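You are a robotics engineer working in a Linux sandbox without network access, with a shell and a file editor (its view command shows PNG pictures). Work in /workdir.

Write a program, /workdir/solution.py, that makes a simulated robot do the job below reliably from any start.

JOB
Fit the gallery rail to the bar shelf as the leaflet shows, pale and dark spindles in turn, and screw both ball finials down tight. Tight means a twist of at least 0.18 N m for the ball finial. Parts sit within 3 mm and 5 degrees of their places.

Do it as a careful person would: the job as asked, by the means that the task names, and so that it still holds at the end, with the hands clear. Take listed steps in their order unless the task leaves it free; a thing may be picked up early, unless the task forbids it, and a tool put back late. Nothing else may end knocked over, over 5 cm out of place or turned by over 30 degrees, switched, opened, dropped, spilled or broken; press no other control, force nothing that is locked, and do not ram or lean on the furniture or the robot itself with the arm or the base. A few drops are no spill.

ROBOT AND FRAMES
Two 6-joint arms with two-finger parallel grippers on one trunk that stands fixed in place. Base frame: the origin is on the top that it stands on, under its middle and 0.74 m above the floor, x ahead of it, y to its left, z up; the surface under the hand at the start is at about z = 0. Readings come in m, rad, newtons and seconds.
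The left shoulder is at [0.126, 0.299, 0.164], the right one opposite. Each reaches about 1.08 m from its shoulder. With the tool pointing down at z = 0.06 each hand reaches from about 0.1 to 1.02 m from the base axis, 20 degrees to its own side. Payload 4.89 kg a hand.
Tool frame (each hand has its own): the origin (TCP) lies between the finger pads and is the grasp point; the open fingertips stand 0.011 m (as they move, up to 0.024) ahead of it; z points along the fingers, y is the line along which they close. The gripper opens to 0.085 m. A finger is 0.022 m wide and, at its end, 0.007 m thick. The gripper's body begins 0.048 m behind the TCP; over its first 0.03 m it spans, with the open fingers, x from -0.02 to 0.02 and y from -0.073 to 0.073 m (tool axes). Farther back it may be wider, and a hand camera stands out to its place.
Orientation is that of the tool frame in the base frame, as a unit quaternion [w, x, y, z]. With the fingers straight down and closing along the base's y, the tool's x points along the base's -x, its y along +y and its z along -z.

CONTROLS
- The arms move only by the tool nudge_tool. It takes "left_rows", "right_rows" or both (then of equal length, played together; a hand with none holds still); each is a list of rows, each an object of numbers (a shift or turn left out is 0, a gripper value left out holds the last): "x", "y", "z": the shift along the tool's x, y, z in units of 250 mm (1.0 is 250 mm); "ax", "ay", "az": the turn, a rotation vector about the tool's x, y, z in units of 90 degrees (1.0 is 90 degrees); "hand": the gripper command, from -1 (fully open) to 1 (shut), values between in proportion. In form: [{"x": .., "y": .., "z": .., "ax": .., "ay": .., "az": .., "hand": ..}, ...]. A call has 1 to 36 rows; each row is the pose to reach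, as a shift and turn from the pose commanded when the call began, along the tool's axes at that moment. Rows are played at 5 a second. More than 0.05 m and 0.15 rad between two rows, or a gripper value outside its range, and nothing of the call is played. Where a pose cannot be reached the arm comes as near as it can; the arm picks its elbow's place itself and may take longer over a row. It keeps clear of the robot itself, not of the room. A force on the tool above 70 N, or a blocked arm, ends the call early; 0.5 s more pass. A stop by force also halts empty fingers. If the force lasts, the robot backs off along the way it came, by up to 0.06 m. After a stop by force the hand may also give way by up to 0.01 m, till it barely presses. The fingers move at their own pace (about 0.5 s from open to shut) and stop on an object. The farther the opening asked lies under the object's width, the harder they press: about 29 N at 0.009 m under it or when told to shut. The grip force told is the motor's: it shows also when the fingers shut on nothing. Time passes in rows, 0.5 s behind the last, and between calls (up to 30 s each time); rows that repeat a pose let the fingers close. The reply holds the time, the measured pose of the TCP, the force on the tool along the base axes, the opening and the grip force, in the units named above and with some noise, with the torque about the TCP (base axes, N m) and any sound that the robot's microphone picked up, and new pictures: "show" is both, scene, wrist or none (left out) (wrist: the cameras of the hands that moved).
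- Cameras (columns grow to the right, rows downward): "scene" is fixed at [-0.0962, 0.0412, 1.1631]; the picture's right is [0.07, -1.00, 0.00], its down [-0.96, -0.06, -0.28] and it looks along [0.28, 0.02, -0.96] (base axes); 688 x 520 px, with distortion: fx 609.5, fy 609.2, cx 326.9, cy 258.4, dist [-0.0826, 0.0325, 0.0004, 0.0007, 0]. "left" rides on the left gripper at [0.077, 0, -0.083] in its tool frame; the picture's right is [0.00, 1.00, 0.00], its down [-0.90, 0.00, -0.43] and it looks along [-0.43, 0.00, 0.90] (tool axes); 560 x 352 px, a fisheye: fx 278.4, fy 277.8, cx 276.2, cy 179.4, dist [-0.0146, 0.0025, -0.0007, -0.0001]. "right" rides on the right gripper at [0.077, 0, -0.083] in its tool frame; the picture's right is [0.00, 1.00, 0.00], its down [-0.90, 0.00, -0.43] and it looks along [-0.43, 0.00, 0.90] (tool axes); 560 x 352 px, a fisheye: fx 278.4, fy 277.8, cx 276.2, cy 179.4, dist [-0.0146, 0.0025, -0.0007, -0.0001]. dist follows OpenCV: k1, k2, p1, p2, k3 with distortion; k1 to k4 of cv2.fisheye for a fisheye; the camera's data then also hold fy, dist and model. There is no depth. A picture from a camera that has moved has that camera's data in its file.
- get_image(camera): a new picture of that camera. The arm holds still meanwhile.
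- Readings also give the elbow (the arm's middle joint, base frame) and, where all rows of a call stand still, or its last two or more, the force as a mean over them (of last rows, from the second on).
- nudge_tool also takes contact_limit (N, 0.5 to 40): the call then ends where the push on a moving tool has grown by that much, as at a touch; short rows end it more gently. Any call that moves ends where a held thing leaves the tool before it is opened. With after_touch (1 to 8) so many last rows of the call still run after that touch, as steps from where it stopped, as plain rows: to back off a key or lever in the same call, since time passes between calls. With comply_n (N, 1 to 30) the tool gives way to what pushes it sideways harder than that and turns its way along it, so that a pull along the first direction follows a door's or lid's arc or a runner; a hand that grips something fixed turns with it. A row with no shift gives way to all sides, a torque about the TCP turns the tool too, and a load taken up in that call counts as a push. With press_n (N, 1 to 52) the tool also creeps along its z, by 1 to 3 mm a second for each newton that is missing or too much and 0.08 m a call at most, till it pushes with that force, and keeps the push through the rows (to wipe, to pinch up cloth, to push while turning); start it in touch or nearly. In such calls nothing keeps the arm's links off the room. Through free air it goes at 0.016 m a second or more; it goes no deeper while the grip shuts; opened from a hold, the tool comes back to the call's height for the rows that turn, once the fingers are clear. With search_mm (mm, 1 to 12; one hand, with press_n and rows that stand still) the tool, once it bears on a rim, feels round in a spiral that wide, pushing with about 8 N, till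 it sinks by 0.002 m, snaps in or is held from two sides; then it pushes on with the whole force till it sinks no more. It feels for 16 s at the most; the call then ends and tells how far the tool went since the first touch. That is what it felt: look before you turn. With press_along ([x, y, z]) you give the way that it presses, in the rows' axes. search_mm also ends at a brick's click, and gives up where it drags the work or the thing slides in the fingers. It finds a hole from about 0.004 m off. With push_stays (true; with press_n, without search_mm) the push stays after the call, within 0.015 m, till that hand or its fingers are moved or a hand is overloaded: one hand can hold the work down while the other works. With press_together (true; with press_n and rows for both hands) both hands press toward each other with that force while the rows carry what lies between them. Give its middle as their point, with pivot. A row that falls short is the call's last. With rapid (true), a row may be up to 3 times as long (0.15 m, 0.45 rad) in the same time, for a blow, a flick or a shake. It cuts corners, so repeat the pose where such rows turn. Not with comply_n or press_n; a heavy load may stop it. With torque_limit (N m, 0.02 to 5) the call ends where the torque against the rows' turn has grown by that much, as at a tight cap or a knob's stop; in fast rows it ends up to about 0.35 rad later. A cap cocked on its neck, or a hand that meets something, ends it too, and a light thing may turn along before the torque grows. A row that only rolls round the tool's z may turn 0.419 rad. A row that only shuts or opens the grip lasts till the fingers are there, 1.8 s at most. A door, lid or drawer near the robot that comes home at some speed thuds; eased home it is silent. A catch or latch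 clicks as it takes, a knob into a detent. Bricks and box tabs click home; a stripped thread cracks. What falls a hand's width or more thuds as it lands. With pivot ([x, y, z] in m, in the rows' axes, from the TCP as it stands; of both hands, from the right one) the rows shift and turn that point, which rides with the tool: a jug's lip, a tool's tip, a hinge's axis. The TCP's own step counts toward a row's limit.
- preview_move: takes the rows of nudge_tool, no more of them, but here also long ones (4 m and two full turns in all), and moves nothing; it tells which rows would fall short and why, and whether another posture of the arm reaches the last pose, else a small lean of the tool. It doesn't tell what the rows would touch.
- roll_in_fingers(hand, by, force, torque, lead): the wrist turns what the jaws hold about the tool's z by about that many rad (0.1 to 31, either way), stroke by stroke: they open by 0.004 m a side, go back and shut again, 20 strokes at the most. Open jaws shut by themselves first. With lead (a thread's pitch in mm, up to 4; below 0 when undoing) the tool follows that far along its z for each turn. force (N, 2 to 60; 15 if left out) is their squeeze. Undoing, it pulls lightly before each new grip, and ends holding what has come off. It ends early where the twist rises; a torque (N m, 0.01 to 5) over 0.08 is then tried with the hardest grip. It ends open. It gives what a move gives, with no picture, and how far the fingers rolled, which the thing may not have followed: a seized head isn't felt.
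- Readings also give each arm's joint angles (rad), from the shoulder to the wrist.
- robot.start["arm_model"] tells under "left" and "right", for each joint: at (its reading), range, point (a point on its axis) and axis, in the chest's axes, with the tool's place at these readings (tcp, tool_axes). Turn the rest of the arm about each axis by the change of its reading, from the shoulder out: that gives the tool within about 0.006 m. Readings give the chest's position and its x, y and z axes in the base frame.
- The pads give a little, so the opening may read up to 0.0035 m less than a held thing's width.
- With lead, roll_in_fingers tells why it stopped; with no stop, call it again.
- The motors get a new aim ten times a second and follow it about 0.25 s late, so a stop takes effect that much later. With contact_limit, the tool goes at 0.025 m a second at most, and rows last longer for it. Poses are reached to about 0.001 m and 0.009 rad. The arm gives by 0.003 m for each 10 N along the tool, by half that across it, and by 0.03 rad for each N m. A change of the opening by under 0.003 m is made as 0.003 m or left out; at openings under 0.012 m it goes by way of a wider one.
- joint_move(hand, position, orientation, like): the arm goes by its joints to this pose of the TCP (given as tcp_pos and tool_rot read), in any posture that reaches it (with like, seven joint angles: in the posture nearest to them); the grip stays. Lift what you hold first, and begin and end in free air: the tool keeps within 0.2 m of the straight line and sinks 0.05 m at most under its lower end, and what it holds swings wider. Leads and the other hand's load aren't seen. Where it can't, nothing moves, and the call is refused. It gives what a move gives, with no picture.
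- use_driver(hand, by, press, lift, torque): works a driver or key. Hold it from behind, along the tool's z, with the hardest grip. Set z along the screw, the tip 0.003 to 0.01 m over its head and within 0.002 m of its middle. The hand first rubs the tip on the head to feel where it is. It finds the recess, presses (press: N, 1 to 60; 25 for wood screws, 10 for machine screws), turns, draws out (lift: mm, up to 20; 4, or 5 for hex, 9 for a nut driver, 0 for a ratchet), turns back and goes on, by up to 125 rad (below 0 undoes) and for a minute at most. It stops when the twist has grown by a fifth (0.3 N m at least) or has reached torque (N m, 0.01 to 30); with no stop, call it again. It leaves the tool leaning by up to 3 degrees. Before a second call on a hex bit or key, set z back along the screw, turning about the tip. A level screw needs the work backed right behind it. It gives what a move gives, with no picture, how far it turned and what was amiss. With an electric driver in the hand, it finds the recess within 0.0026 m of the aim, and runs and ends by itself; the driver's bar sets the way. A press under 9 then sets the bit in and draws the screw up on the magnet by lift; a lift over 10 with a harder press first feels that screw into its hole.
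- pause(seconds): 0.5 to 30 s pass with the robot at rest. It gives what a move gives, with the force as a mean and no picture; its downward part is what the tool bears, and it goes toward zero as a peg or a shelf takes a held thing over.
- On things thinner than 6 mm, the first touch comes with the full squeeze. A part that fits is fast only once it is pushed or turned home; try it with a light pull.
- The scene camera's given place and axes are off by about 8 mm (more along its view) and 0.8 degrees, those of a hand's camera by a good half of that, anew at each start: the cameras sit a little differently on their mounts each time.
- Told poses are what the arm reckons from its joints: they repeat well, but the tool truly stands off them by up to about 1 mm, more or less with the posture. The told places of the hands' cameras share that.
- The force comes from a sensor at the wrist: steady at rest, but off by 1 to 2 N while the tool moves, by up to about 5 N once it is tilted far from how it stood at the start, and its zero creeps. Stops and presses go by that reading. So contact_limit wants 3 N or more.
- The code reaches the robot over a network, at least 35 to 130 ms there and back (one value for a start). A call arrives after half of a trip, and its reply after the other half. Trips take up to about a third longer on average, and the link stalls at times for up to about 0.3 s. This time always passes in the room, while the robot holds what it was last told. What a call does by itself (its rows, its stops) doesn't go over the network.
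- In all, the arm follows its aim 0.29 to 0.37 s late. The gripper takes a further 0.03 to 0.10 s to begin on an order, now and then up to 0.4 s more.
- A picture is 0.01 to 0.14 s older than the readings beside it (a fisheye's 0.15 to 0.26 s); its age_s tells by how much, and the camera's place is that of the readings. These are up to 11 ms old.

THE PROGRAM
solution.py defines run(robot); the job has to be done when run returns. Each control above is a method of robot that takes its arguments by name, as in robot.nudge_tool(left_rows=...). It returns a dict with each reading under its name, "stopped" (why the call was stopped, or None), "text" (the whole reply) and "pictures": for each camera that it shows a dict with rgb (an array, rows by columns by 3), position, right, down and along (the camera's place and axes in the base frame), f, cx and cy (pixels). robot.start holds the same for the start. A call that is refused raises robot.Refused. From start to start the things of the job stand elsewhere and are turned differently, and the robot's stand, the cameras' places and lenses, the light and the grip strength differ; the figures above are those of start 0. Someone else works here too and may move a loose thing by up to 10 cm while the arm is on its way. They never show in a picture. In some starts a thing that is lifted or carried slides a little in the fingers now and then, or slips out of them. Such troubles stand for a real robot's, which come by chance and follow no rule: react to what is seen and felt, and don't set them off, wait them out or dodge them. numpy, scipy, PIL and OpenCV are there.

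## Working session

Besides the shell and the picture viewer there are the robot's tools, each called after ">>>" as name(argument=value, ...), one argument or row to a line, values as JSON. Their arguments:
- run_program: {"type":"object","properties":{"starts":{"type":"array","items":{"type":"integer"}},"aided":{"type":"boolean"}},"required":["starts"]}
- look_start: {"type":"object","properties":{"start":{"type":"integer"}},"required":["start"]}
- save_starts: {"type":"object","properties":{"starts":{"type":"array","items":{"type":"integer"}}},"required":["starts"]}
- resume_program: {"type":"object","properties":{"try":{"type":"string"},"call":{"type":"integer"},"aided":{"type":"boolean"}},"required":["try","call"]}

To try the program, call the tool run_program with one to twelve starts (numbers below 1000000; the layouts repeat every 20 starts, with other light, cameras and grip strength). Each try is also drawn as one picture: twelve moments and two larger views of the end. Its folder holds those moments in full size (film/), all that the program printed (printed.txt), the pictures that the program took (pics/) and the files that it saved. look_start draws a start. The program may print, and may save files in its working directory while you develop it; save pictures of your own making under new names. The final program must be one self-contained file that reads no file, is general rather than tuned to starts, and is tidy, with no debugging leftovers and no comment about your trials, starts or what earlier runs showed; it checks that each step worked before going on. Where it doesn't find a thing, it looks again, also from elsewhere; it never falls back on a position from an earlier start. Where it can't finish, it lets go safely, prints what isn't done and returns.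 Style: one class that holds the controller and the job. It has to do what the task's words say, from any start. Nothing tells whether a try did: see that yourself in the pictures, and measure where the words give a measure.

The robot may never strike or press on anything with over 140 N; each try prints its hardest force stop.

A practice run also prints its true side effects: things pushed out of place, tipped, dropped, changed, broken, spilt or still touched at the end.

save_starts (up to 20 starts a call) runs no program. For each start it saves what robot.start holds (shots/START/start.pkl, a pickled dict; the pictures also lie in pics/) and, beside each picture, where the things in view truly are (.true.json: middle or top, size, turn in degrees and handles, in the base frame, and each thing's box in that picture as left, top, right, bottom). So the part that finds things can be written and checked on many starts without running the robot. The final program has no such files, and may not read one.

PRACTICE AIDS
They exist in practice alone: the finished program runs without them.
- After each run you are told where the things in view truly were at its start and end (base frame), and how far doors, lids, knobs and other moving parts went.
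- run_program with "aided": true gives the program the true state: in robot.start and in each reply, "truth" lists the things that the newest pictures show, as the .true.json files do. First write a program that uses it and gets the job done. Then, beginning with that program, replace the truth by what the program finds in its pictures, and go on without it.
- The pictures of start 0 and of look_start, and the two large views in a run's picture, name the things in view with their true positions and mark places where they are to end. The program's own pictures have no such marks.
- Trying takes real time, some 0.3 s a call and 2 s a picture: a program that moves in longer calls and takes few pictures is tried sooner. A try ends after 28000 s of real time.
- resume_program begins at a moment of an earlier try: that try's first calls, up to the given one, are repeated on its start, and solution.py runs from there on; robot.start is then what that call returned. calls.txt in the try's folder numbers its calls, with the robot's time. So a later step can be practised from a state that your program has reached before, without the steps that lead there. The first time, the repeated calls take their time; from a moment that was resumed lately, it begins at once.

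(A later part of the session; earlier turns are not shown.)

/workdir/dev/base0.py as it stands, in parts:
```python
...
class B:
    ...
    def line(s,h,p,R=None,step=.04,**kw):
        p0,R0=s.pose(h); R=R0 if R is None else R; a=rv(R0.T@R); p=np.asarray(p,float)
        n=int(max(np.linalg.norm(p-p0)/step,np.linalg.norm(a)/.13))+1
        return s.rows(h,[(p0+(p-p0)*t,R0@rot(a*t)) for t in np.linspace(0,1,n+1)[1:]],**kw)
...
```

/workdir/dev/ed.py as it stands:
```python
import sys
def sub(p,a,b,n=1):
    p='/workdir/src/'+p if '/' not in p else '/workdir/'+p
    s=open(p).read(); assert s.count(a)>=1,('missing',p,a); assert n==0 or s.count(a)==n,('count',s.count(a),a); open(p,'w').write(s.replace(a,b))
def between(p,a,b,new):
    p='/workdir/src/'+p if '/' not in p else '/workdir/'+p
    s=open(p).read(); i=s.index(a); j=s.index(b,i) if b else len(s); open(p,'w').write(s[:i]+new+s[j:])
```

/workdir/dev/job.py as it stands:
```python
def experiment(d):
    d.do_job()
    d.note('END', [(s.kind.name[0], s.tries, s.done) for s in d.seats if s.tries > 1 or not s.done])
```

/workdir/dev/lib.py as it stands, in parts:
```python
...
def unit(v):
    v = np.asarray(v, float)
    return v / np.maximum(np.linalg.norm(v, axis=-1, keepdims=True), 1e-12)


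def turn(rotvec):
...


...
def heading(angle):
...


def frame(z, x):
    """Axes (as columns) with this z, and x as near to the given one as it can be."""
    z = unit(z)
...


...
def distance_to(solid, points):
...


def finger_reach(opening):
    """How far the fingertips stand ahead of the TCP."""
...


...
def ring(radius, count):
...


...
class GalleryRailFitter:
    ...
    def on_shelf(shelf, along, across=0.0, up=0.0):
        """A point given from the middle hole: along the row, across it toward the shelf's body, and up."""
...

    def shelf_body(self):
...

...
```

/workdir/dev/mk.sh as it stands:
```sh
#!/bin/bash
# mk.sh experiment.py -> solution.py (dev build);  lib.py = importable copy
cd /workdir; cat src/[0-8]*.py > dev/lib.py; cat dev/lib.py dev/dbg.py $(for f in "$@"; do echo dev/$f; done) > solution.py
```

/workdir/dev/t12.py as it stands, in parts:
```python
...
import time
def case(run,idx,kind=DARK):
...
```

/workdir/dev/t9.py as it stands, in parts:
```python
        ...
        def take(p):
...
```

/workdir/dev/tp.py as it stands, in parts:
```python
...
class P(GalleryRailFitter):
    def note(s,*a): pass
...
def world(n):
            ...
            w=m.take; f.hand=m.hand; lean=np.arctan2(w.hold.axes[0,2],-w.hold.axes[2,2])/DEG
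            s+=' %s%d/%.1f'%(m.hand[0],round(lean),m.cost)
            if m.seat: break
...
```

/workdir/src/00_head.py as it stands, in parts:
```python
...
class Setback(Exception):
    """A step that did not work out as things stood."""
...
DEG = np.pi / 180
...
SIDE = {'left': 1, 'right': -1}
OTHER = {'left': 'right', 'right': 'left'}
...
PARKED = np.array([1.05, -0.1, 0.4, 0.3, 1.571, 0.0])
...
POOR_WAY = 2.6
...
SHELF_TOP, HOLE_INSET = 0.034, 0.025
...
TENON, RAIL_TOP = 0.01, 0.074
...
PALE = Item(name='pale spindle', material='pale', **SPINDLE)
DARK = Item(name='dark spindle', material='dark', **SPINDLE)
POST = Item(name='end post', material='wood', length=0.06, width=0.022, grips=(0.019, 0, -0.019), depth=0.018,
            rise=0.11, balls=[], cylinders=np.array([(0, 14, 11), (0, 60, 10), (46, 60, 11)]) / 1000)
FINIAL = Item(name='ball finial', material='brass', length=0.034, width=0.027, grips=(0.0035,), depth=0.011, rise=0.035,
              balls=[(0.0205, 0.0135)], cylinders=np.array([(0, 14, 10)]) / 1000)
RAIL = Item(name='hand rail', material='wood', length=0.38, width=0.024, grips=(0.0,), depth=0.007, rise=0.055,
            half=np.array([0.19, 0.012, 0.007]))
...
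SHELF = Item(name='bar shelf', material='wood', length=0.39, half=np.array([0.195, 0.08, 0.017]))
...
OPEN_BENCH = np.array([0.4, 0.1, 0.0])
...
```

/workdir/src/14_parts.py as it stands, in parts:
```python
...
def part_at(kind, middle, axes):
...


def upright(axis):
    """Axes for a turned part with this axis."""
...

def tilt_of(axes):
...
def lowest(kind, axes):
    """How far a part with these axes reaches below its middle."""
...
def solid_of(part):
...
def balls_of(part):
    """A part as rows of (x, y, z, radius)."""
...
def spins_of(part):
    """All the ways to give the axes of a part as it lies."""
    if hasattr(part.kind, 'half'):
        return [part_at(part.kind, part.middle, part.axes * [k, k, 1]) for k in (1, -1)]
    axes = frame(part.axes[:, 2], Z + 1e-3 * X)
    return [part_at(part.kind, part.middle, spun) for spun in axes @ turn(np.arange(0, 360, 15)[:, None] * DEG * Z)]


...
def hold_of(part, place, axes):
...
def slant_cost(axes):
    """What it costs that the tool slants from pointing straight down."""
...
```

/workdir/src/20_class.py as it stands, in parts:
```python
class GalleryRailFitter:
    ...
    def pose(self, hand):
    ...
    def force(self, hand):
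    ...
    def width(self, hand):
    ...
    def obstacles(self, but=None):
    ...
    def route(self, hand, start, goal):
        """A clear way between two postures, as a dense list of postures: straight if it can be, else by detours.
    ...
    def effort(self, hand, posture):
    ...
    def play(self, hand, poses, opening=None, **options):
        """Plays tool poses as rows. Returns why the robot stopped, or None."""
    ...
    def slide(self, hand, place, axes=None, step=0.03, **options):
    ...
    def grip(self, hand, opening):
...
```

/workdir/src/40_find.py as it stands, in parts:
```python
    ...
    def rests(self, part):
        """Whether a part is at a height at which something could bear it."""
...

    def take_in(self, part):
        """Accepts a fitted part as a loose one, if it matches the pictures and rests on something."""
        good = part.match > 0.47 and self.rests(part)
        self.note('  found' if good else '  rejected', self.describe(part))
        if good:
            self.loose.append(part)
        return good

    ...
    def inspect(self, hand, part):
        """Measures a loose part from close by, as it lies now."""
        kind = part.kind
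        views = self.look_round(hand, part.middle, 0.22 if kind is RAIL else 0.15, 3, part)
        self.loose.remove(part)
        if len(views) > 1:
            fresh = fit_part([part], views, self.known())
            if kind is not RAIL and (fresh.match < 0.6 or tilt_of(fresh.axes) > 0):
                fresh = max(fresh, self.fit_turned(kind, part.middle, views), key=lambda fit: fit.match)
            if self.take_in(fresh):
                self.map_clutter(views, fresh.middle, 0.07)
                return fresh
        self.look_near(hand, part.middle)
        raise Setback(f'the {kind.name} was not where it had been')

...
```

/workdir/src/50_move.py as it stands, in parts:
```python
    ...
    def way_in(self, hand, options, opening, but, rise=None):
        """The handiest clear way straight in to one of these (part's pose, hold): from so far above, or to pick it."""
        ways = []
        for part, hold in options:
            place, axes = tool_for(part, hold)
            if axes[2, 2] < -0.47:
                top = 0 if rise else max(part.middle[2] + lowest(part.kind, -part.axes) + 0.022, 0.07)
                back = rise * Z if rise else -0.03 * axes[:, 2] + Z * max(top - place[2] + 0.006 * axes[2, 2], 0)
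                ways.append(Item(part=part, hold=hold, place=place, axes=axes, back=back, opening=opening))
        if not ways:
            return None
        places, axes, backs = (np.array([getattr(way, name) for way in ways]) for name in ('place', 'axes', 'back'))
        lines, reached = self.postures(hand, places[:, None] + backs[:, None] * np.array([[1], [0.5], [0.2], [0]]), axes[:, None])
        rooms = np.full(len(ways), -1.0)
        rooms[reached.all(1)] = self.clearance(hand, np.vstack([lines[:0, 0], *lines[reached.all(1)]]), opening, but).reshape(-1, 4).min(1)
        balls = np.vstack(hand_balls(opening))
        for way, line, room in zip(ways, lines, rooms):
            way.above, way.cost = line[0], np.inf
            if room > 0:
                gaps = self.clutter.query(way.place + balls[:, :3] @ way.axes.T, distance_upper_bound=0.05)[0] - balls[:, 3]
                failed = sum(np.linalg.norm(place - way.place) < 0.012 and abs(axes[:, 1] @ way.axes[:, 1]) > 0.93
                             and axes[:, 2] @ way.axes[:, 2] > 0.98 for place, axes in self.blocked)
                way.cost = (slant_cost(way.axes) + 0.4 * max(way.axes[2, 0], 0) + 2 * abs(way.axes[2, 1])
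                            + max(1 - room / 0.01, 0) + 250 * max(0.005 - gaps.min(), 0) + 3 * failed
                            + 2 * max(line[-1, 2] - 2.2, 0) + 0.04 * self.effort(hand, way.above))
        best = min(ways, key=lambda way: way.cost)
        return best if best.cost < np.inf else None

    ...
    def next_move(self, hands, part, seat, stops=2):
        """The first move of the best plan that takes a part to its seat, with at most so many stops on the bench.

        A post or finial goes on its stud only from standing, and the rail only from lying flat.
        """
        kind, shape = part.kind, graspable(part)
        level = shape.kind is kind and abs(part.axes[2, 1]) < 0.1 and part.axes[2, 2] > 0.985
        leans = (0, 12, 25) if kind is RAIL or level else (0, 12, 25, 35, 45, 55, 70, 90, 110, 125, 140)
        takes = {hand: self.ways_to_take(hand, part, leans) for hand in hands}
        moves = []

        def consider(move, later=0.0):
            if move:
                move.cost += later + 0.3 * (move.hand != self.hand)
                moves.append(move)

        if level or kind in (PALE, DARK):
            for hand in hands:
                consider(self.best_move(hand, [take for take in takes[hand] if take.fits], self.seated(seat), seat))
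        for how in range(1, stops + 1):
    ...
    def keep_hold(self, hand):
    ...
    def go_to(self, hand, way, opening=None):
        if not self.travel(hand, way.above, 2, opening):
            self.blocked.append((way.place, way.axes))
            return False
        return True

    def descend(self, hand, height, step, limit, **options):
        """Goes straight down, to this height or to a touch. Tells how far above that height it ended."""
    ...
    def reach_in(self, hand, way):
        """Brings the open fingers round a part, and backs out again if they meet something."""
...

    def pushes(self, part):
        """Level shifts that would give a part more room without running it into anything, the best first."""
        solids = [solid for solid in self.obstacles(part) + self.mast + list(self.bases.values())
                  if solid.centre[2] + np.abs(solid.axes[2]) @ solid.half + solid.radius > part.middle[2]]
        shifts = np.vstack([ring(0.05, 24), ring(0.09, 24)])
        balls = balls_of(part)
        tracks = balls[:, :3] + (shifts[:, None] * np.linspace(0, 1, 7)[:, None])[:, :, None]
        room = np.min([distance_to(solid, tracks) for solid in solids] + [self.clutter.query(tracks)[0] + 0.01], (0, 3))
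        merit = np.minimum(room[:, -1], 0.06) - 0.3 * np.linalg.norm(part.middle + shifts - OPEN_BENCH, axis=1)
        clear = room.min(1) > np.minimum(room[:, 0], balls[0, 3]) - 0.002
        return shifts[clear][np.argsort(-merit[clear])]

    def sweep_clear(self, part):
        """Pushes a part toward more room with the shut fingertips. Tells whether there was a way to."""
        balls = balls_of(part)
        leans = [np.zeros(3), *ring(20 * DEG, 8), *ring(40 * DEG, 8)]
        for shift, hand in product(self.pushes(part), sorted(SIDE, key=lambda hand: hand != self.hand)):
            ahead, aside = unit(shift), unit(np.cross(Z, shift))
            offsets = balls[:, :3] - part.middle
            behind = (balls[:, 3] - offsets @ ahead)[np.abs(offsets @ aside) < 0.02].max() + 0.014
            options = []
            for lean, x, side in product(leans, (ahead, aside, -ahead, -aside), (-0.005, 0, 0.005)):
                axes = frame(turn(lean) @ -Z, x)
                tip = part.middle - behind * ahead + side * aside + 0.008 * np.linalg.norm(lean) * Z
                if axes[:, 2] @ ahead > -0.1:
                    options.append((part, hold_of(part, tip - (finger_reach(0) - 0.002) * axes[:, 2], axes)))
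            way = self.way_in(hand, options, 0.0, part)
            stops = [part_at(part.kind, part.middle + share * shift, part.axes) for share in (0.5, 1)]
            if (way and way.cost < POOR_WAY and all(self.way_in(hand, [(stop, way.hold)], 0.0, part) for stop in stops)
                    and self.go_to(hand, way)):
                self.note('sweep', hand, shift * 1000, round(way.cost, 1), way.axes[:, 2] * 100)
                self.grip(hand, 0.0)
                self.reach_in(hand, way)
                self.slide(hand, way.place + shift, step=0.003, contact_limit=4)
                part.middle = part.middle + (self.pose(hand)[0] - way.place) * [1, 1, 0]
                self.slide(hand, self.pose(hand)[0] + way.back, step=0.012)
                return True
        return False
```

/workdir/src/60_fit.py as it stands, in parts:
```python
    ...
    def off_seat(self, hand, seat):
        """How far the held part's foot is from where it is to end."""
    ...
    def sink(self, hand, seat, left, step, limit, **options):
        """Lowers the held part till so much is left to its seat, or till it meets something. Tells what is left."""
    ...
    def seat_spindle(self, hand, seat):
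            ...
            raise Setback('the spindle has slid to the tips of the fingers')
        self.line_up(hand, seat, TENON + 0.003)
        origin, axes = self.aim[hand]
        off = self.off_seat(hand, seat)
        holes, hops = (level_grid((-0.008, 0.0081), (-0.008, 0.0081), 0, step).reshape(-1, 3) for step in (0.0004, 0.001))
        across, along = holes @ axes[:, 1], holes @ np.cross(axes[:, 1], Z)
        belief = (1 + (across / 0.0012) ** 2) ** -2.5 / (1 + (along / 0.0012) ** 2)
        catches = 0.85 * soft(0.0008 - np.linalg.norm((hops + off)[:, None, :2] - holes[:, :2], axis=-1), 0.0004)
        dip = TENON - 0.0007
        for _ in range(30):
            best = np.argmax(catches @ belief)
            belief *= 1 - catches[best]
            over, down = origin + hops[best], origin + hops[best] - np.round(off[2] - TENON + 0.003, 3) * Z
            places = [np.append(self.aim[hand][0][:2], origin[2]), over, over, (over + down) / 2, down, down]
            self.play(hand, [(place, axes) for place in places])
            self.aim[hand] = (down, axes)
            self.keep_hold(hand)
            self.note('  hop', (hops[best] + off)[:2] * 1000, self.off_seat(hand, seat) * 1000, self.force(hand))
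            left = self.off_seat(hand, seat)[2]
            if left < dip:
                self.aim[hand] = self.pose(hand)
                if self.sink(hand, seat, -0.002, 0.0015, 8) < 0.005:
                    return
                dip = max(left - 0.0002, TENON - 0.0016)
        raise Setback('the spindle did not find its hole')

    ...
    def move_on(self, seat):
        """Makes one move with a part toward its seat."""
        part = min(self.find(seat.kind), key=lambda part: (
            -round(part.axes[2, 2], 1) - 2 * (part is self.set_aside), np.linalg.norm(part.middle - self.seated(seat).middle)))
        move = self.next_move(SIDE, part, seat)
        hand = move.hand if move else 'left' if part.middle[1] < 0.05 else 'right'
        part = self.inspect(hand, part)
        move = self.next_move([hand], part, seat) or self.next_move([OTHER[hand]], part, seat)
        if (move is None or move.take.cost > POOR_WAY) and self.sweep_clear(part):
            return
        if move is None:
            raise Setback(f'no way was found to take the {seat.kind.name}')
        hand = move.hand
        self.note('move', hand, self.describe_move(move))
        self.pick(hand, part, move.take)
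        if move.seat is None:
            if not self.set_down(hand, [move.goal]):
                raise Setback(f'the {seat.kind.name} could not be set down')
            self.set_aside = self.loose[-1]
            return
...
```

```bash
cd /workdir/dev && python - <<'EOF'
from ed import *
between('50_move.py', "    def pushes(self, part):", None, '''    def pushes(self, part):
        """Level shifts that would give a part more room without running it into anything, the best first."""
        solids = [solid for solid in self.obstacles(part) + self.mast + list(self.bases.values())
                  if solid.centre[2] + np.abs(solid.axes[2]) @ solid.half + solid.radius > part.middle[2]]
        higher = self.clutter.data[:, 2] > part.middle[2] - lowest(part.kind, part.axes) + 0.003
        shifts, balls = np.vstack([ring(0.045, 24), ring(0.09, 24)]), balls_of(part)
        tracks = balls[:, :3] + (shifts[:, None] * np.linspace(0, 1, 7)[:, None])[:, :, None]
        room = np.min([distance_to(solid, tracks) for solid in solids]
                      + [cKDTree(self.clutter.data[higher, :2]).query(tracks[..., :2])[0]], (0, 3))
        merit = np.minimum(room[:, -1], 0.06) - 0.3 * np.linalg.norm(part.middle + shifts - OPEN_BENCH, axis=1)
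        clear = room.min(1) > np.minimum(room[:, 0], balls[0, 3]) - 0.002
        return shifts[clear][np.argsort(-merit[clear])]

    def way_behind(self, hand, part, shift):
        """The way in for the shut fingertips behind a part, from where they can push or rake it by this shift."""
        ahead, aside, balls = unit(shift), unit(np.cross(Z, shift)), balls_of(part)
        offsets = balls[:, :3] - part.middle
        tools = [(frame(turn(lean) @ -Z, x), np.linalg.norm(lean)) for x in (ahead, aside, -ahead, -aside)
                 for lean in np.vstack([np.zeros(3), ring(20 * DEG, 4), ring(40 * DEG, 8)]) @ frame(Z, ahead).T]
        for side in (0, -0.005, 0.005, -0.011, 0.011, -0.018, 0.018):
            if abs(side) < np.abs(offsets @ aside).max() + 0.006:
                rear = (balls[:, 3] - offsets @ ahead)[np.abs(offsets @ aside - side) < 0.02].max()
                options = []
                for (axes, lean), gap in product(tools, (0.009, 0.014)):
                    tip = part.middle - (rear + gap) * ahead + side * aside + (0.008 * lean - 0.002) * Z
                    options.append((part, hold_of(part, tip - finger_reach(0) * axes[:, 2], axes)))
                way = self.way_in(hand, options, 0.0, None)
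                stops = [part_at(part.kind, part.middle + share * shift, part.axes) for share in (0.3, 0.6, 1)]
                if way and way.cost < POOR_WAY and all(self.way_in(hand, [(at, way.hold)], 0.0, part) for at in stops):
                    return way
        return None

    def sweep_clear(self, part):
        """Moves a part toward more room with the shut fingertips. Tells whether there was a way to."""
        for shift, hand in product(self.pushes(part), (self.hand, OTHER[self.hand])):
            way = self.way_behind(hand, part, shift)
            if way and self.go_to(hand, way):
                self.note('sweep', hand, shift * 1000, round(way.cost, 1), way.axes[:, 2] * 100)
                self.grip(hand, 0.0)
                self.reach_in(hand, way)
                self.slide(hand, way.place + shift, step=0.003, contact_limit=4)
                part.middle = part.middle + (self.pose(hand)[0] - way.place) * [1, 1, 0] - 0.005 * unit(shift)
                self.slide(hand, self.pose(hand)[0] + way.back, step=0.012)
                return True
        return False
''')
sub('50_move.py', """        moves = []

        def consider""", """        good = {hand: [take for take in takes[hand] if take.cost < POOR_WAY] for hand in hands}
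        takes, moves = good if any(good.values()) else takes, []

        def consider""")
sub('60_fit.py', """        move = self.next_move([hand], part, seat) or self.next_move([OTHER[hand]], part, seat)
        if (move is None or move.take.cost > POOR_WAY) and self.sweep_clear(part):
            return
        if move is None:
""", """        for hands in ([hand], SIDE):
            move = self.next_move(hands, part, seat)
            if move and move.take.cost < POOR_WAY:
                break
        else:
            if self.sweep_clear(part):
                return
        if move is None:
""")
EOF
./mk.sh job.py
cat > t13.py <<'EOF'
# recoverability of parts dropped at awkward places (kinematic only)
from tp import *
rng=np.random.default_rng(int(sys.argv[1])); N=int(sys.argv[2])
def plan(f,p,seat):
    tr=''
    for it in range(4):
        m=f.next_move(SIDE,p,seat)
        if m and m.take.cost<POOR_WAY: return tr+'take %s %.1f/%.1f'%(m.hand[0],m.take.cost,m.cost)
        for shift,hand in product(f.pushes(p),('right','left')):
            w=f.way_behind(hand,p,shift)
            if w and f.route(hand,PARKED,w.above) is not None: break
        else: return tr+('POOR %.1f'%m.take.cost if m else 'STUCK')
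        tr+='push %s %s z%s; '%(hand[0],np.round(shift[:2]*1000),np.round(w.axes[:2,2],1)); p.middle=p.middle+shift
        if distance_to(solid_of(f.shelf_body()),p.middle*[1,1,0])>0: p.middle[2]=lowest(p.kind,p.axes)
    return tr+'ENDLESS'
for n in map(int,sys.argv[3:]):
    f=world(n); f.hand='right'; all_=list(f.loose)
    for k in range(N):
        step=rng.choice([1,3,4,5,6,6,7,8,10,11])
        for i,s in enumerate(f.seats): s.filled=i<step
        seat=f.seats[step]; kind=seat.kind
        f.loose=[]
        for K in (PALE,DARK,POST,RAIL,FINIAL):
            f.loose+=[p for p in all_ if p.kind is K][:max(sum(s.kind is K and not s.filled for s in f.seats)-(K is kind),0)]
        while True:
            c=f.on_shelf(f.shelf,np.clip(seat.along+rng.normal(0,.05),-.3,.3),rng.normal(.02,.05)) if rng.random()<.6 else f.on_shelf(f.shelf,np.sign(f.shelf.axes[1,0])*rng.choice([-1,1,1])*rng.uniform(.2,.23),rng.uniform(-.02,.16))
            ax=upright(heading(rng.uniform(0,6.28))+Z*(.16 if kind is FINIAL else -.04 if kind is not POST else 0))
            d=distance_to(solid_of(f.shelf_body()),c*[1,1,0]+.01*Z); p=part_at(kind,np.append(c[:2],lowest(kind,ax)+(SHELF_TOP if d<0 else 0)),ax); B=balls_of(p)
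            S=f.obstacles()+f.mast+list(f.bases.values()); S=[s for s in S if d>=0 or np.abs(s.half-SHELF.half).max()>1e-6]
            room=min((distance_to(s,B[:,:3])-B[:,3]).min() for s in S)
            if d>=0: room=min(room,(cKDTree(f.clutter.data[:,:2]).query(B[:,:2])[0]-B[:,3]).min())
            if 0<room<.02: break
        f.loose.append(p); t=time.time(); rel=(p.middle-f.shelf.place)@f.shelf.axes
        print(n,kind.name.split()[-1][:4],step,'on ' if d<0 else 'off',np.round(p.middle[:2]*1000),'across %d'%(rel[1]*1000),plan(f,p,seat),'%.0fs'%(time.time()-t),flush=True)
EOF
cat > t12b.py <<'EOF'
from t12 import *
import io,contextlib
for run,idx in (('025_start14',[118,119,120]),('025_start25',[65,66,67]),('025_start25',[105,106,107])):
    with contextlib.redirect_stdout(io.StringIO()): f,V,p=case(run,idx)
    t=time.time(); n=0
    for shift,hand in product(f.pushes(p),('right','left')):
        w=f.way_behind(hand,p,shift); n+=1
        if w: print(run,hand,shift,round(w.cost,1),w.axes[:,2],w.axes[:,1],w.place,n,time.time()-t); break
    else: print(run,'none',n,time.time()-t)
EOF
python t12b.py
```

```text
025_start14 right [ 0.0435 -0.0116  0.    ] 1.9 [-0. -0. -1.] [-0.9659  0.2588  0.    ] [0.2164 0.3279 0.0317] 1 0.03270292282104492
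025_start25 right [ 0.0636 -0.0636  0.    ] 1.6 [-0.4545 -0.4545 -0.766 ] [ 0.7071 -0.7071  0.    ] [0.138  0.2843 0.0638] 3 0.2988464832305908
025_start25 right [ 0.0435 -0.0116  0.    ] 2.6 [-0.5567 -0.3214 -0.766 ] [-0.2226 -0.8307  0.5103] [0.1241 0.3334 0.0334] 5 0.24320507049560547
```

```bash
cd /workdir/dev && python - <<'EOF'
from ed import *
between('50_move.py', "                gaps = self.clutter.query(", "        best = min(ways,", '''                gap = (self.clutter.query(way.place + balls[:, :3] @ way.axes.T, distance_upper_bound=0.05)[0]
                       - balls[:, 3]).min()
                failed = sum(np.linalg.norm(place - way.place) < 0.012 and abs(axes[:, 1] @ way.axes[:, 1]) > 0.93
                             and axes[:, 2] @ way.axes[:, 2] > 0.98 for place, axes in self.blocked)
                way.cost = (slant_cost(way.axes) + 0.4 * max(way.axes[2, 0], 0) + 2 * abs(way.axes[2, 1])
                            + max(1 - room / 0.01, 0) + 250 * max(0.005 - gap, 0) + 1.2 * (gap < -0.001) + 3 * failed
                            + 2 * max(line[-1, 2] - 2.2, 0) + 0.04 * self.effort(hand, way.above))
''')
sub('../dev/tp.py' if False else 'dev/tp.py', "s+=' %s%d/%.1f'%(m.hand[0],round(lean),m.cost)", "s+=' %s%d/%.1f'%(m.hand[0],round(lean),w.cost)+('' if w.fits else '*')")
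EOF
./mk.sh job.py; python t12b.py; export OMP_NUM_THREADS=1 OPENBLAS_NUM_THREADS=1; (python tp.py 0 1 2 3 4 5 6 7 8 9 > /tmp/a.txt & python tp.py 10 11 12 13 14 15 16 17 18 19 > /tmp/b.txt; wait); cat /tmp/a.txt /tmp/b.txt | sed 's/ S [rl][-0-9]*\/[01]\.[0-9]//g'
```

```text
025_start14 right [ 0.0435 -0.0116  0.    ] 2.2 [-0. -0. -1.] [-0.2588 -0.9659 -0.    ] [0.2151 0.3231 0.0317] 1 0.057826995849609375
025_start25 right [ 0.0636 -0.0636  0.    ] 1.6 [-0.4545 -0.4545 -0.766 ] [ 0.7071 -0.7071  0.    ] [0.138  0.2843 0.0638] 3 0.3071322441101074
025_start25 right [ 0.0435 -0.0116  0.    ] 2.6 [-0.5567 -0.3214 -0.766 ] [-0.2226 -0.8307  0.5103] [0.1241 0.3334 0.0334] 5 0.240203857421875
0 n12 P l0/0.1 P l0/0.1 R r0/0.1 F l-90/2.4 l55/0.9 l0/0.1 F l0/0.1 6s max 3.0
1 n12 P l0/0.1 P r-12/0.7 R r-12/0.2 F l55/0.3 l0/0.1 F l55/1.8 r0/0.1 3s max 0.8
2 n12 P l-12/0.2 P l-90/0.1 l-55/0.8 r0/0.1 R r0/0.1 F l55/2.9 l0/0.1 F l-25/0.4 6s max 2.5
3 n12 P l-25/1.0 l0/0.1 P l-12/0.2 R r0/0.1 F l25/0.9 l0/0.1 F l55/1.2 r0/0.1 4s max 1.0
4 n12 P l-12/0.2 P r-12/0.9 R r0/0.1 r0/0.1 F r-45/2.0 l0/0.1 F l-45/1.9 r0/0.1 3s max 0.8
5 n12 P r-45/0.9 l-12/0.2 P l-90/0.4* l-55/0.8 r0/0.1 R r-12/0.2 F l55/0.5 l0/0.1 F l-125/0.2 l-45/0.9 r-12/0.2 12s max 3.7
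6 n12 P l0/0.1 P l-110/0.8* l-55/0.8 r0/0.1 R r0/0.1 F l-45/1.5 l0/0.1 F l-90/1.4 l-45/0.8 r-12/0.2 12s max 5.4
7 n12 P l55/1.8* l0/0.1 P l-12/0.2 R r0/0.1 r0/0.1 F l55/0.3 l0/0.1 F l-25/1.8 r0/0.1 4s max 1.2
8 n12 P l0/0.1 P l110/1.2* l-55/0.8 r0/0.1 R r0/0.1 F r-35/1.4 l0/0.1 F l0/0.1 8s max 4.5
9 n12 P l0/0.1 P r-12/1.0 R r0/0.1 F l0/0.1 F l35/0.8 r0/0.1 2s max 0.5
10 n12 P l-12/0.2 P r-12/1.0 R r0/0.1 F r35/1.3 l0/0.1 F l55/0.5 r0/0.1 3s max 0.8
11 n12 P l0/0.1 P r0/1.3 R r0/0.1 F l90/1.8 r-45/0.8 r-12/0.2 F l-12/0.2 5s max 2.5
12 n12 P l0/0.1 P r0/1.2 R r-12/0.2 F l-90/0.9 r-45/0.8 l0/0.3 F l-125/0.2 l-45/0.9 r0/0.1 9s max 3.0
13 n12 P l0/0.1 P l0/0.1 R r0/0.1 F l-45/0.8 l0/0.1 F l-90/1.4 l-45/0.8 r0/0.1 5s max 1.7
14 n12 P l-12/0.2 P l-55/0.7 r0/0.1 R r0/0.1 F l-45/0.8 l0/0.1 F l-12/0.2 4s max 1.2
15 n12 P l-55/1.0 l0/0.1 P l-90/1.4* l-55/0.8 r0/0.1 R r0/0.1 F l0/0.1 F l-25/0.4 8s max 3.9
16 n12 P l0/0.1 P l0/0.1 R r0/0.2 F l90/2.3 r-45/0.8 l0/0.1 F r-45/2.1 r0/0.1 6s max 2.8
17 n12 P l0/0.1 P l-55/0.8 r0/0.1 R r0/0.1 F l-110/2.5 r-45/0.8 l0/0.1 F r55/2.0 r0/0.1 7s max 3.0
18 n12 P r-55/0.8 l0/0.1 P l0/0.1 R r0/0.1 F l35/0.8 l0/0.1 F l55/0.8 r0/0.1 4s max 0.8
19 n12 P l0/0.1 P l-55/1.1 r0/0.1 R r0/0.1 F l-45/0.8 l0/0.1 F l-125/0.8 l-45/0.9 r-12/0.2 7s max 2.9
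```

```bash
cd /workdir/dev && python - <<'EOF'
from ed import *
sub('50_move.py', """        shifts, balls = np.vstack([ring(0.045, 24), ring(0.09, 24)]), balls_of(part)
""", """        # A long part is pushed straight on its end or well on its side; otherwise the fingers would glance off.
        balls, ways = balls_of(part), ring(1, 24)
        ways = ways[(np.abs(ways[:, 1]) < 0.1) | (np.abs(ways[:, 1]) > 0.7) | (part.kind is FINIAL)]
        shifts = np.vstack([0.045 * ways, 0.09 * ways]) @ frame(Z, balls[-1, :3] - balls[0, :3] + 1e-6 * X).T
""")
between('50_move.py', "        for shift, hand in product(self.pushes(part)", "                self.note('sweep'", '''        options = []
        for shift, hand in product(self.pushes(part), (self.hand, OTHER[self.hand])):
            way = len(options) < 8 and self.way_behind(hand, part, shift)
            if way:
                options.append((way.cost + 0.12 * len(options), hand, shift, way))
        for _, hand, shift, way in sorted(options, key=lambda option: option[0]):
            if self.go_to(hand, way):
''')
sub('14_parts.py', """    axes = frame(part.axes[:, 2], Z + 1e-3 * X)
    return [part_at(part.kind, part.middle, spun) for spun in axes @ turn(np.arange(0, 360, 15)[:, None] * DEG * Z)]
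""", """    ends = (1, -1) if part.kind is POST and tilt_of(part.axes) > 45 * DEG else (1,)
    return [part_at(part.kind, part.middle, spun) for end in ends
            for spun in frame(end * part.axes[:, 2], Z + 1e-3 * X) @ turn(np.arange(0, 360, 15)[:, None] * DEG * Z)]
""")
sub('00_head.py', "grips=(0.019, 0, -0.019)", "grips=(0.019, 0.0)")
# hop search
between('60_fit.py', "        dip = TENON - 0.0007\n", "        raise Setback('the spindle did not find its hole')", '''        level = TENON
        for _ in range(30):
            best = np.argmax(catches @ belief)
            belief *= 1 - catches[best]
            over, down = origin + hops[best], origin + hops[best] - np.round(off[2] - level + 0.003, 3) * Z
            places = [np.append(self.aim[hand][0][:2], origin[2]), over, over, (over + down) / 2, down, down]
            self.play(hand, [(place, axes) for place in places])
            self.aim[hand] = (down, axes)
            self.note('  hop', (hops[best] + off)[:2] * 1000, self.off_seat(hand, seat) * 1000, self.force(hand))
            # A tenon that has dipped a little is on the hole's rim.
            if 0.0007 < level - self.off_seat(hand, seat)[2] < 0.002:
                self.shift(hand, [-0.001 * Z] * 3)
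                self.note('   rim', self.off_seat(hand, seat) * 1000, self.force(hand))
            self.keep_hold(hand)
            if level - self.off_seat(hand, seat)[2] >= 0.002:
                self.aim[hand] = self.pose(hand)
                if level - self.sink(hand, seat, level - TENON - 0.002, 0.001, 5) > 0.005:
                    return
            level = self.off_seat(hand, seat)[2]
''')
# inspection: a part that is known to be there is believed more readily
sub('40_find.py', '''    def take_in(self, part):
        """Accepts a fitted part as a loose one, if it matches the pictures and rests on something."""
        good = part.match > 0.47 and self.rests(part)''', '''    def take_in(self, part, least=0.47):
        """Accepts a fitted part as a loose one, if it matches the pictures so well and rests on something."""
        good = part.match > least and self.rests(part)''')
sub('40_find.py', "            if self.take_in(fresh):", "            if self.take_in(fresh, 0.38 if np.linalg.norm(fresh.middle - part.middle) < 0.008 else 0.47):")
sub('50_move.py', """            self.blocked.append((way.place, way.axes))
            self.grip(hand, way.opening)
""", """            self.blocked.append((way.place, way.axes))
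            if self.width(hand) < 0.003:
                self.loose.remove(part)
            self.grip(hand, way.opening)
""")
sub('dev/t13.py', """        for shift,hand in product(f.pushes(p),('right','left')):
            w=f.way_behind(hand,p,shift)
""", """        O=[]
        for shift,hand in product(f.pushes(p),('right','left')):
            w=len(O)<8 and f.way_behind(hand,p,shift)
            if w: O.append((w.cost+.12*len(O),hand,shift,w))
        for _,hand,shift,w in sorted(O,key=lambda o:o[0]):
""")
EOF
./mk.sh job.py; python t12b.py; export OMP_NUM_THREADS=1 OPENBLAS_NUM_THREADS=1; (timeout 550 python t13.py 1 6 0 2 4 5 7 9 > /tmp/a.txt & timeout 550 python t13.py 2 6 11 12 14 16 17 19 > /tmp/b.txt; wait); cat /tmp/a.txt /tmp/b.txt > /tmp/c.txt; wc -l /tmp/c.txt; grep "push\|STUCK\|POOR\|ENDL" /tmp/c.txt | cut -c1-170
```

```text
025_start14 right [ 0.045 -0.001  0.   ] 0.7 [-0. -0. -1.] [0.0218 0.9998 0.    ] [0.2135 0.3144 0.0317] 1 0.029999494552612305
025_start25 right [ 0.0815 -0.0382  0.    ] 2.3 [-0.6045 -0.2185 -0.766 ] [ 0.7786 -0.3652 -0.5103] [0.138  0.2869 0.0638] 1 0.13613677024841309
025_start25 right [0.09   0.0029 0.    ] 2.5 [-0.6424 -0.0209 -0.766 ] [-0.7656 -0.0249  0.6428] [0.1178 0.316  0.0334] 1 0.073516845703125
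72 /tmp/c.txt
0 spin 1 off [ 75. -27.] across -115 STUCK 4s
0 spin 6 off [240. 269.] across 29 push r [-45.  -2.] z[-0. -0.]; take r 1.9/5.3 5s
2 fini 10 off [ 176. -172.] across 57 push l [-45.   2.] z[ 0. -0.]; take l 2.3/4.7 2s
4 fini 10 off [ 44. -90.] across -46 POOR 4.3 6s
7 post 7 off [133. 305.] across 67 STUCK 2s
9 fini 10 off [73. -3.] across -79 STUCK 2s
9 spin 1 off [99. 66.] across -51 push r [-44.   7.] z[ 0.4 -0.5]; take r 1.0/2.1 4s
9 spin 3 off [ 227. -122.] across 70 push l [44. 11.] z[-0. -0.]; push l [44. 11.] z[-0. -0.]; take l 0.1/3.4 4s
11 fini 10 off [73. 11.] across -66 STUCK 2s
12 post 8 off [ 259. -172.] across 101 push l [90. -4.] z[0.  0.3]; take l 1.9/4.1 2s
12 spin 3 off [108. 206.] across -42 push r [ -7. -90.] z[0. 0.]; take r 2.4/5.7 6s
14 spin 1 off [92. 26.] across -41 STUCK 2s
14 spin 6 off [193. 307.] across 29 push r [ 89. -14.] z[-0.3  0.1]; take r 2.0/5.0 3s
16 spin 4 on  [121. -16.] across -15 push r [-41. -19.] z[0. 0.]; STUCK 4s
16 fini 10 off [ 90. -34.] across -41 STUCK 2s
17 spin 4 on  [156. -69.] across -15 push r [26. 37.] z[ 0.3 -0.2]; STUCK 15s
19 spin 6 off [66. 74.] across -63 STUCK 3s
```

```bash
cd /workdir && awk -F'[][ ]' '$2>=245 && $2<=275' runs/025_start30/log.txt | grep -v "  seat " | cut -c1-200; awk '$1>=258 && $1<=262' runs/025_start30/allcalls.txt | cut -c1-170; echo; awk -F'[][ ]' '$2>=255 && $2<=330' runs/025_start26/log.txt | grep -v "  seat \|lined\|sank" | cut -c1-150; awk '$1==43' runs/025_start2/allcalls.txt | cut -c1-330;  awk '$1==341' runs/025_start17/allcalls.txt | cut -c1-330; awk '$1==392' runs/025_start53/allcalls.txt | cut -c1-330
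```

```text
[246 638 #69] shelf 0.94 [-0.6 -0.1  0. ] -0.12
[252 650 #72]   closer 0.75
[258 668 #75]   closer 0.53
[258 668 #75] STEP end post -0.168 1
[260 683 #75] NOT ARRIVED left [60.2 -5.7 22.9 17.2 90.   0. ] [59.4 -3.5 19.5 15.4 89.9 -1.1] []
[260 683 #75] SETBACK the left arm could not be parked
[260 683 #75] STEP end post -0.168 2
[266 703 #78]   found end post [ 269.3 -276.8   39.2] t0 m0.69 err[0.3 0.2 0.2] tilt 0
[266 703 #78] move right lean -0 open 40 cost 1.0/1.1 to seat [136.6 254.5  63.2] t0
[268 708 #79]   still 0.63
[270 712 #79]   gripped 0.0221 [ 2.2 -0.3  0.5] [-0.6  0.5  0.4]
[273 721 #80] shelf 0.96 [1.  0.2 1.5] -0.13
258 668.3 get_image left 0 {} [ 57.5 201.1  94.7] [-0.2 -1.8  0.6] [19.  6. 28.] 0.0852 [ 105.8  -12.3  158.9  141.4  142.  -113.2] None []
259 676.7 nudge_tool left 36 {} [115.5  59.5 197. ] [-0.7 -0.2  0.7] [ 3. -2.  5.] 0.0852 [ 75.3 -16.2 131.5 122.4 113.5 -66.2] None []
260 682.6 nudge_tool left 26 {} [ 35.4 197.5 722. ] [ 0.2 -1.3 -0.3] [20.  2.  1.] 0.0852 [59.4 -3.5 19.5 15.4 89.9 -1.1] None []
261 688.7 nudge_tool right 26 {} [ 318.8 -287.    89. ] [1.5 0.  1. ] [ 6. 13.  1.] 0.0847 [ 11.7   3.9 125.5  94.8 103.5  74.6] None []
262 688.7 get_image right 0 {} [ 318.8 -287.    89. ] [1.5 0.  1. ] [ 6. 13.  1.] 0.0847 [ 11.7   3.9 125.5  94.8 103.5  74.6] None []

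[257 659 #75]   closer 0.52
[257 659 #75] STEP end post -0.168 1
[265 693 #78]   found end post [ 227.7 -423.8   12.9] t87 m0.87 err[0.7 1.2 0.9] tilt 87
[267 708 #78] sweep left [86.9 23.3  0. ] 1.5 [ -0.  -34.2 -94. ]
[271 722 #78] STEP end post -0.168 2
[277 740 #81]   rejected end post [ 285.1 -424.3    9.7] t14 m0.25 err[23.1  6.7 -2.3] tilt 88
[283 755 #84]   found end post [ 262.6 -430.1   11.7] t88 m0.85 err[ 0.6  0.9 -0.3] tilt 88
[283 755 #84] SETBACK the end post was not where it had been
[283 755 #84] STEP end post -0.168 3
[291 780 #87]   found end post [ 262.5 -429.6   13.1] t87 m0.85 err[0.5 1.4 1.1] tilt 88
[291 780 #87] move left lean -110 open 40 cost 2.2/6.8 to bench [460.  80.  11.] t90
[293 789 #88]   still 0.78
[295 794 #88]   gripped 0.022 [-0.2 -0.1  0.5] [ 0.3  0.2 -0.5]
[300 814 #88]   set down [0.2 0.7 2.2] [-0.3 -1.1 -0.2]
[302 817 #88] STEP end post -0.168 4
[308 827 #91]   found end post [457.6  82.2  10.7] t90 m0.89 err[ 0.6  0.2 -0.3] tilt 90
[308 827 #91] move left lean 45 open 40 cost 0.7/3.2 to bench [400.  60.  30.] t0
[310 831 #92]   still 0.77
[312 835 #92]   gripped 0.0227 [-2.  -0.7  2.2] [-0.3 -0.1 -0.5]
[316 850 #92]   set down [-0.1 -0.8  0.2] [ 1.2 -1.6  0.7]
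[318 852 #92] STEP end post -0.168 5
[327 883 #95]   found end post [400.   59.5  30.3] t0 m0.80 err[0.  0.5 0.3] tilt 0
[327 883 #95] move right lean -0 open 40 cost 0.0/0.1 to seat [136.  151.5  63.5] t0
[329 887 #96]   still 0.44
43 110.3 nudge_tool right 22 {} [169.8 334.7 148.1] [-0.9  0.3  0.8] [-4.  1. -9.] 0.0852 [ 79.7  35.5  86.7 147.6 116.3 -85.9] None ['right hand out of reach, approached as far as the arm can: row 10 (row 10: the arm would meet the other arm; s', 'head pan, tilt: [0.098, 1.157]']
341 856.8 nudge_tool right 13 {'contact_limit': 5} [111.1 165.2  42.3] [ 0.9  1.9 -0.6] [-27.  10. -13.] 0.0244 [ 79.   42.   76.9  85.5 107.4 155.8] None ['right hand out of reach, approached as far as the arm can: row 11 (row 11: the arm would meet the other arm; s']
392 1113.9 nudge_tool right 17 {} [ 285.9 -356.    82.1] [0.3 0.6 0.9] [ 1.  2. -2.] 0.0851 [  5.  -30.  159.  139.3 111.8  65.5] None ["right hand out of reach, approached as far as the arm can: row 15 (row 15: the arm would meet the robot's body"]
```

```bash
cd /workdir; ls; ls src dev; wc -l src/*.py; cat dev/mk.sh; cat dev/job.py; cat dev/dbg.py
```

```text
dev
pics
runs
shots
solution.py
src
start0
v
dev:
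allcalls.txt
base0.py
cam0.py
data.py
dbg.py
e1.py
e10.py
e11.py
e12.py
e13.py
e2.py
e3.py
e4.py
e5.py
e6.py
e7.py
e8.py
e9.py
ed.py
hops.py
job.py
kin_test.py
lib.py
lib_old.py
log.txt
mk.sh
mock.py
rep.py
sheet.py
shots.pkl
strip.py
sum.sh
sum13.sh
t.py
t1.py
t10.py
t11.py
t12.py
t12b.py
t13.py
t2.py
t3.py
t4.py
t5.py
t6.py
t7.py
t8.py
t9.py
tp.py
x_common.py

src:
00_head.py
10_geom.py
12_fit.py
14_parts.py
20_class.py
30_shelf.py
40_find.py
50_move.py
60_fit.py
   103 src/00_head.py
   109 src/10_geom.py
    82 src/12_fit.py
   318 src/14_parts.py
   391 src/20_class.py
   156 src/30_shelf.py
   150 src/40_find.py
   277 src/50_move.py
   317 src/60_fit.py
  1903 total
#!/bin/bash
# mk.sh experiment.py -> solution.py (dev build);  lib.py = importable copy
cd /workdir; cat src/[0-8]*.py > dev/lib.py; cat dev/lib.py dev/dbg.py $(for f in "$@"; do echo dev/$f; done) > solution.py
def experiment(d):
    d.do_job()
    d.note('END', [(s.kind.name[0], s.tries, s.done) for s in d.seats if s.tries > 1 or not s.done])


import pickle, time, traceback
np.set_printoptions(precision=1, suppress=True, linewidth=220)
RESUME = None
class Dev(GalleryRailFitter):
    def __init__(self, robot):
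        self.logf = open('log.txt', 'w'); self.callf = open('allcalls.txt', 'w'); self.shots = []; self.ncall = 0; self.tag = ''; self.text = ''
        if RESUME:
            self.__dict__.update(pickle.load(open('/workdir/runs/' + RESUME, 'rb'))); self.robot = robot; self.state.update(robot.start)
        else:
            self.start0 = dict(robot.start); super().__init__(robot)
    def note(self, *a):
        if a[0] == '  rejected' and 'dark' in a[1] and float(a[1].split(' m')[1][:4]) < .4: return
        print('[%d %.0f #%d]' % (self.ncall, self.state['time_s'], len(self.shots)), *[round(float(x), 4) if isinstance(x, (float, np.floating)) else x for x in a], file=self.logf, flush=True)
        if a[0] == 'STEP': self.tag = a[1]; self.save()
    log = note
    def said(self):
        return [l[:110] for l in self.text.split('\n') if not l.startswith(('left_', 'right_', 'chest', 'time', 'stopped in')) and 'joints allow' not in l]
    def truth_of(self, part):
        T = [t for t in self.state.get('truth') or [] if t['name'] == part.kind.name]
        if not T: return ''
        t = min(T, key=lambda t: np.linalg.norm(part.middle - t['centre']))
        return 'err%s tilt %s' % ((part.middle - t['centre']) * 1000, t.get('tilt'))
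    def describe(self, p):
        return '%s %s t%.0f m%.2f %s' % (p.kind.name, p.middle * 1000, tilt_of(p.axes) / DEG, p.match, self.truth_of(p))
    def describe_hold(self, hand, seen):
        old = self.held(hand); tool = self.pose(hand)[1]; foot = lambda p: p.middle - p.axes[:, 2] * p.kind.length / 2
        d = foot(seen) - foot(old); y = tool[:, 1]
        return 'foot dx %.1f dy %.1f dz %.1f tilt %.1f %s' % (d @ np.cross(y, -Z) * 1000, d @ y * 1000, d[2] * 1000, tilt_of(seen.axes) / DEG, self.truth_of(seen))
    def describe_move(self, m):
        w = m.take
        return 'lean %.0f open %.0f cost %.1f/%.1f to %s %s t%.0f' % (np.arctan2(w.hold.axes[0, 2], -w.hold.axes[2, 2]) / DEG, w.opening * 1000, w.cost, m.cost, 'seat' if m.seat else 'bench', m.goal.middle * 1000, tilt_of(m.goal.axes) / DEG)
    def call(self, control, **k):
        self.ncall += 1
        r = super().call(control, **k); self.text = r['text']
        h = k.get('hand') or k.get('camera') or ('left' if 'left_rows' in k else 'right')
        print(self.ncall, round(self.state['time_s'], 1), control, h, len(k.get(h + '_rows', [])), {a: b for a, b in k.items() if 'rows' not in a and a not in ('hand', 'camera')},
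              np.array(self.state[h + '_tcp_pos']) * 1000, self.force(h), np.array(self.state[h + '_moment']) * 100, self.width(h), self.joints(h) / DEG, r.get('stopped'), [l for l in self.said() if 'joints allow' not in l and l != 'taken'], file=self.callf, flush=True)
        if r.get('stopped') and 'contact_limit' not in k and 'search_mm' not in k and control != 'roll_in_fingers' or 'left the tool' in str(r.get('stopped')): self.note('STOPPED', control, r['stopped'])
        for l in self.said():
            if 'out of reach' in l or 'sound' in l or 'heard' in l or 'thud' in l or 'crack' in l: self.note('NOTE', l)
        return r
    def travel(self, hand, posture, *a, **k):
        ok = super().travel(hand, posture, *a, **k)
        if not ok: self.note('NOT ARRIVED', hand, posture / DEG, self.joints(hand) / DEG, self.said())
        return ok
    def view_of(self, hand, picture, opening):
        self.shots.append(dict(picture, hand=hand, opening=opening, tag=self.tag, truth=self.state.get('truth'), call=self.ncall,
                               mount=self.mount[hand], told=self.told_mount[hand], wood=self.wood.get(hand),
                               known=[(p.kind.name, p.middle, p.axes) for p in self.known()]))
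        return super().view_of(hand, picture, opening)
    def save(self):
        pickle.dump(dict(start=self.start0, shots=self.shots), open('shots.pkl', 'wb'))
def run(robot):
    d = Dev(robot); t0 = time.time()
    try: experiment(d)
    except Exception: d.note(traceback.format_exc()); print('EXC')
    d.note('real', time.time() - t0); d.save()
```

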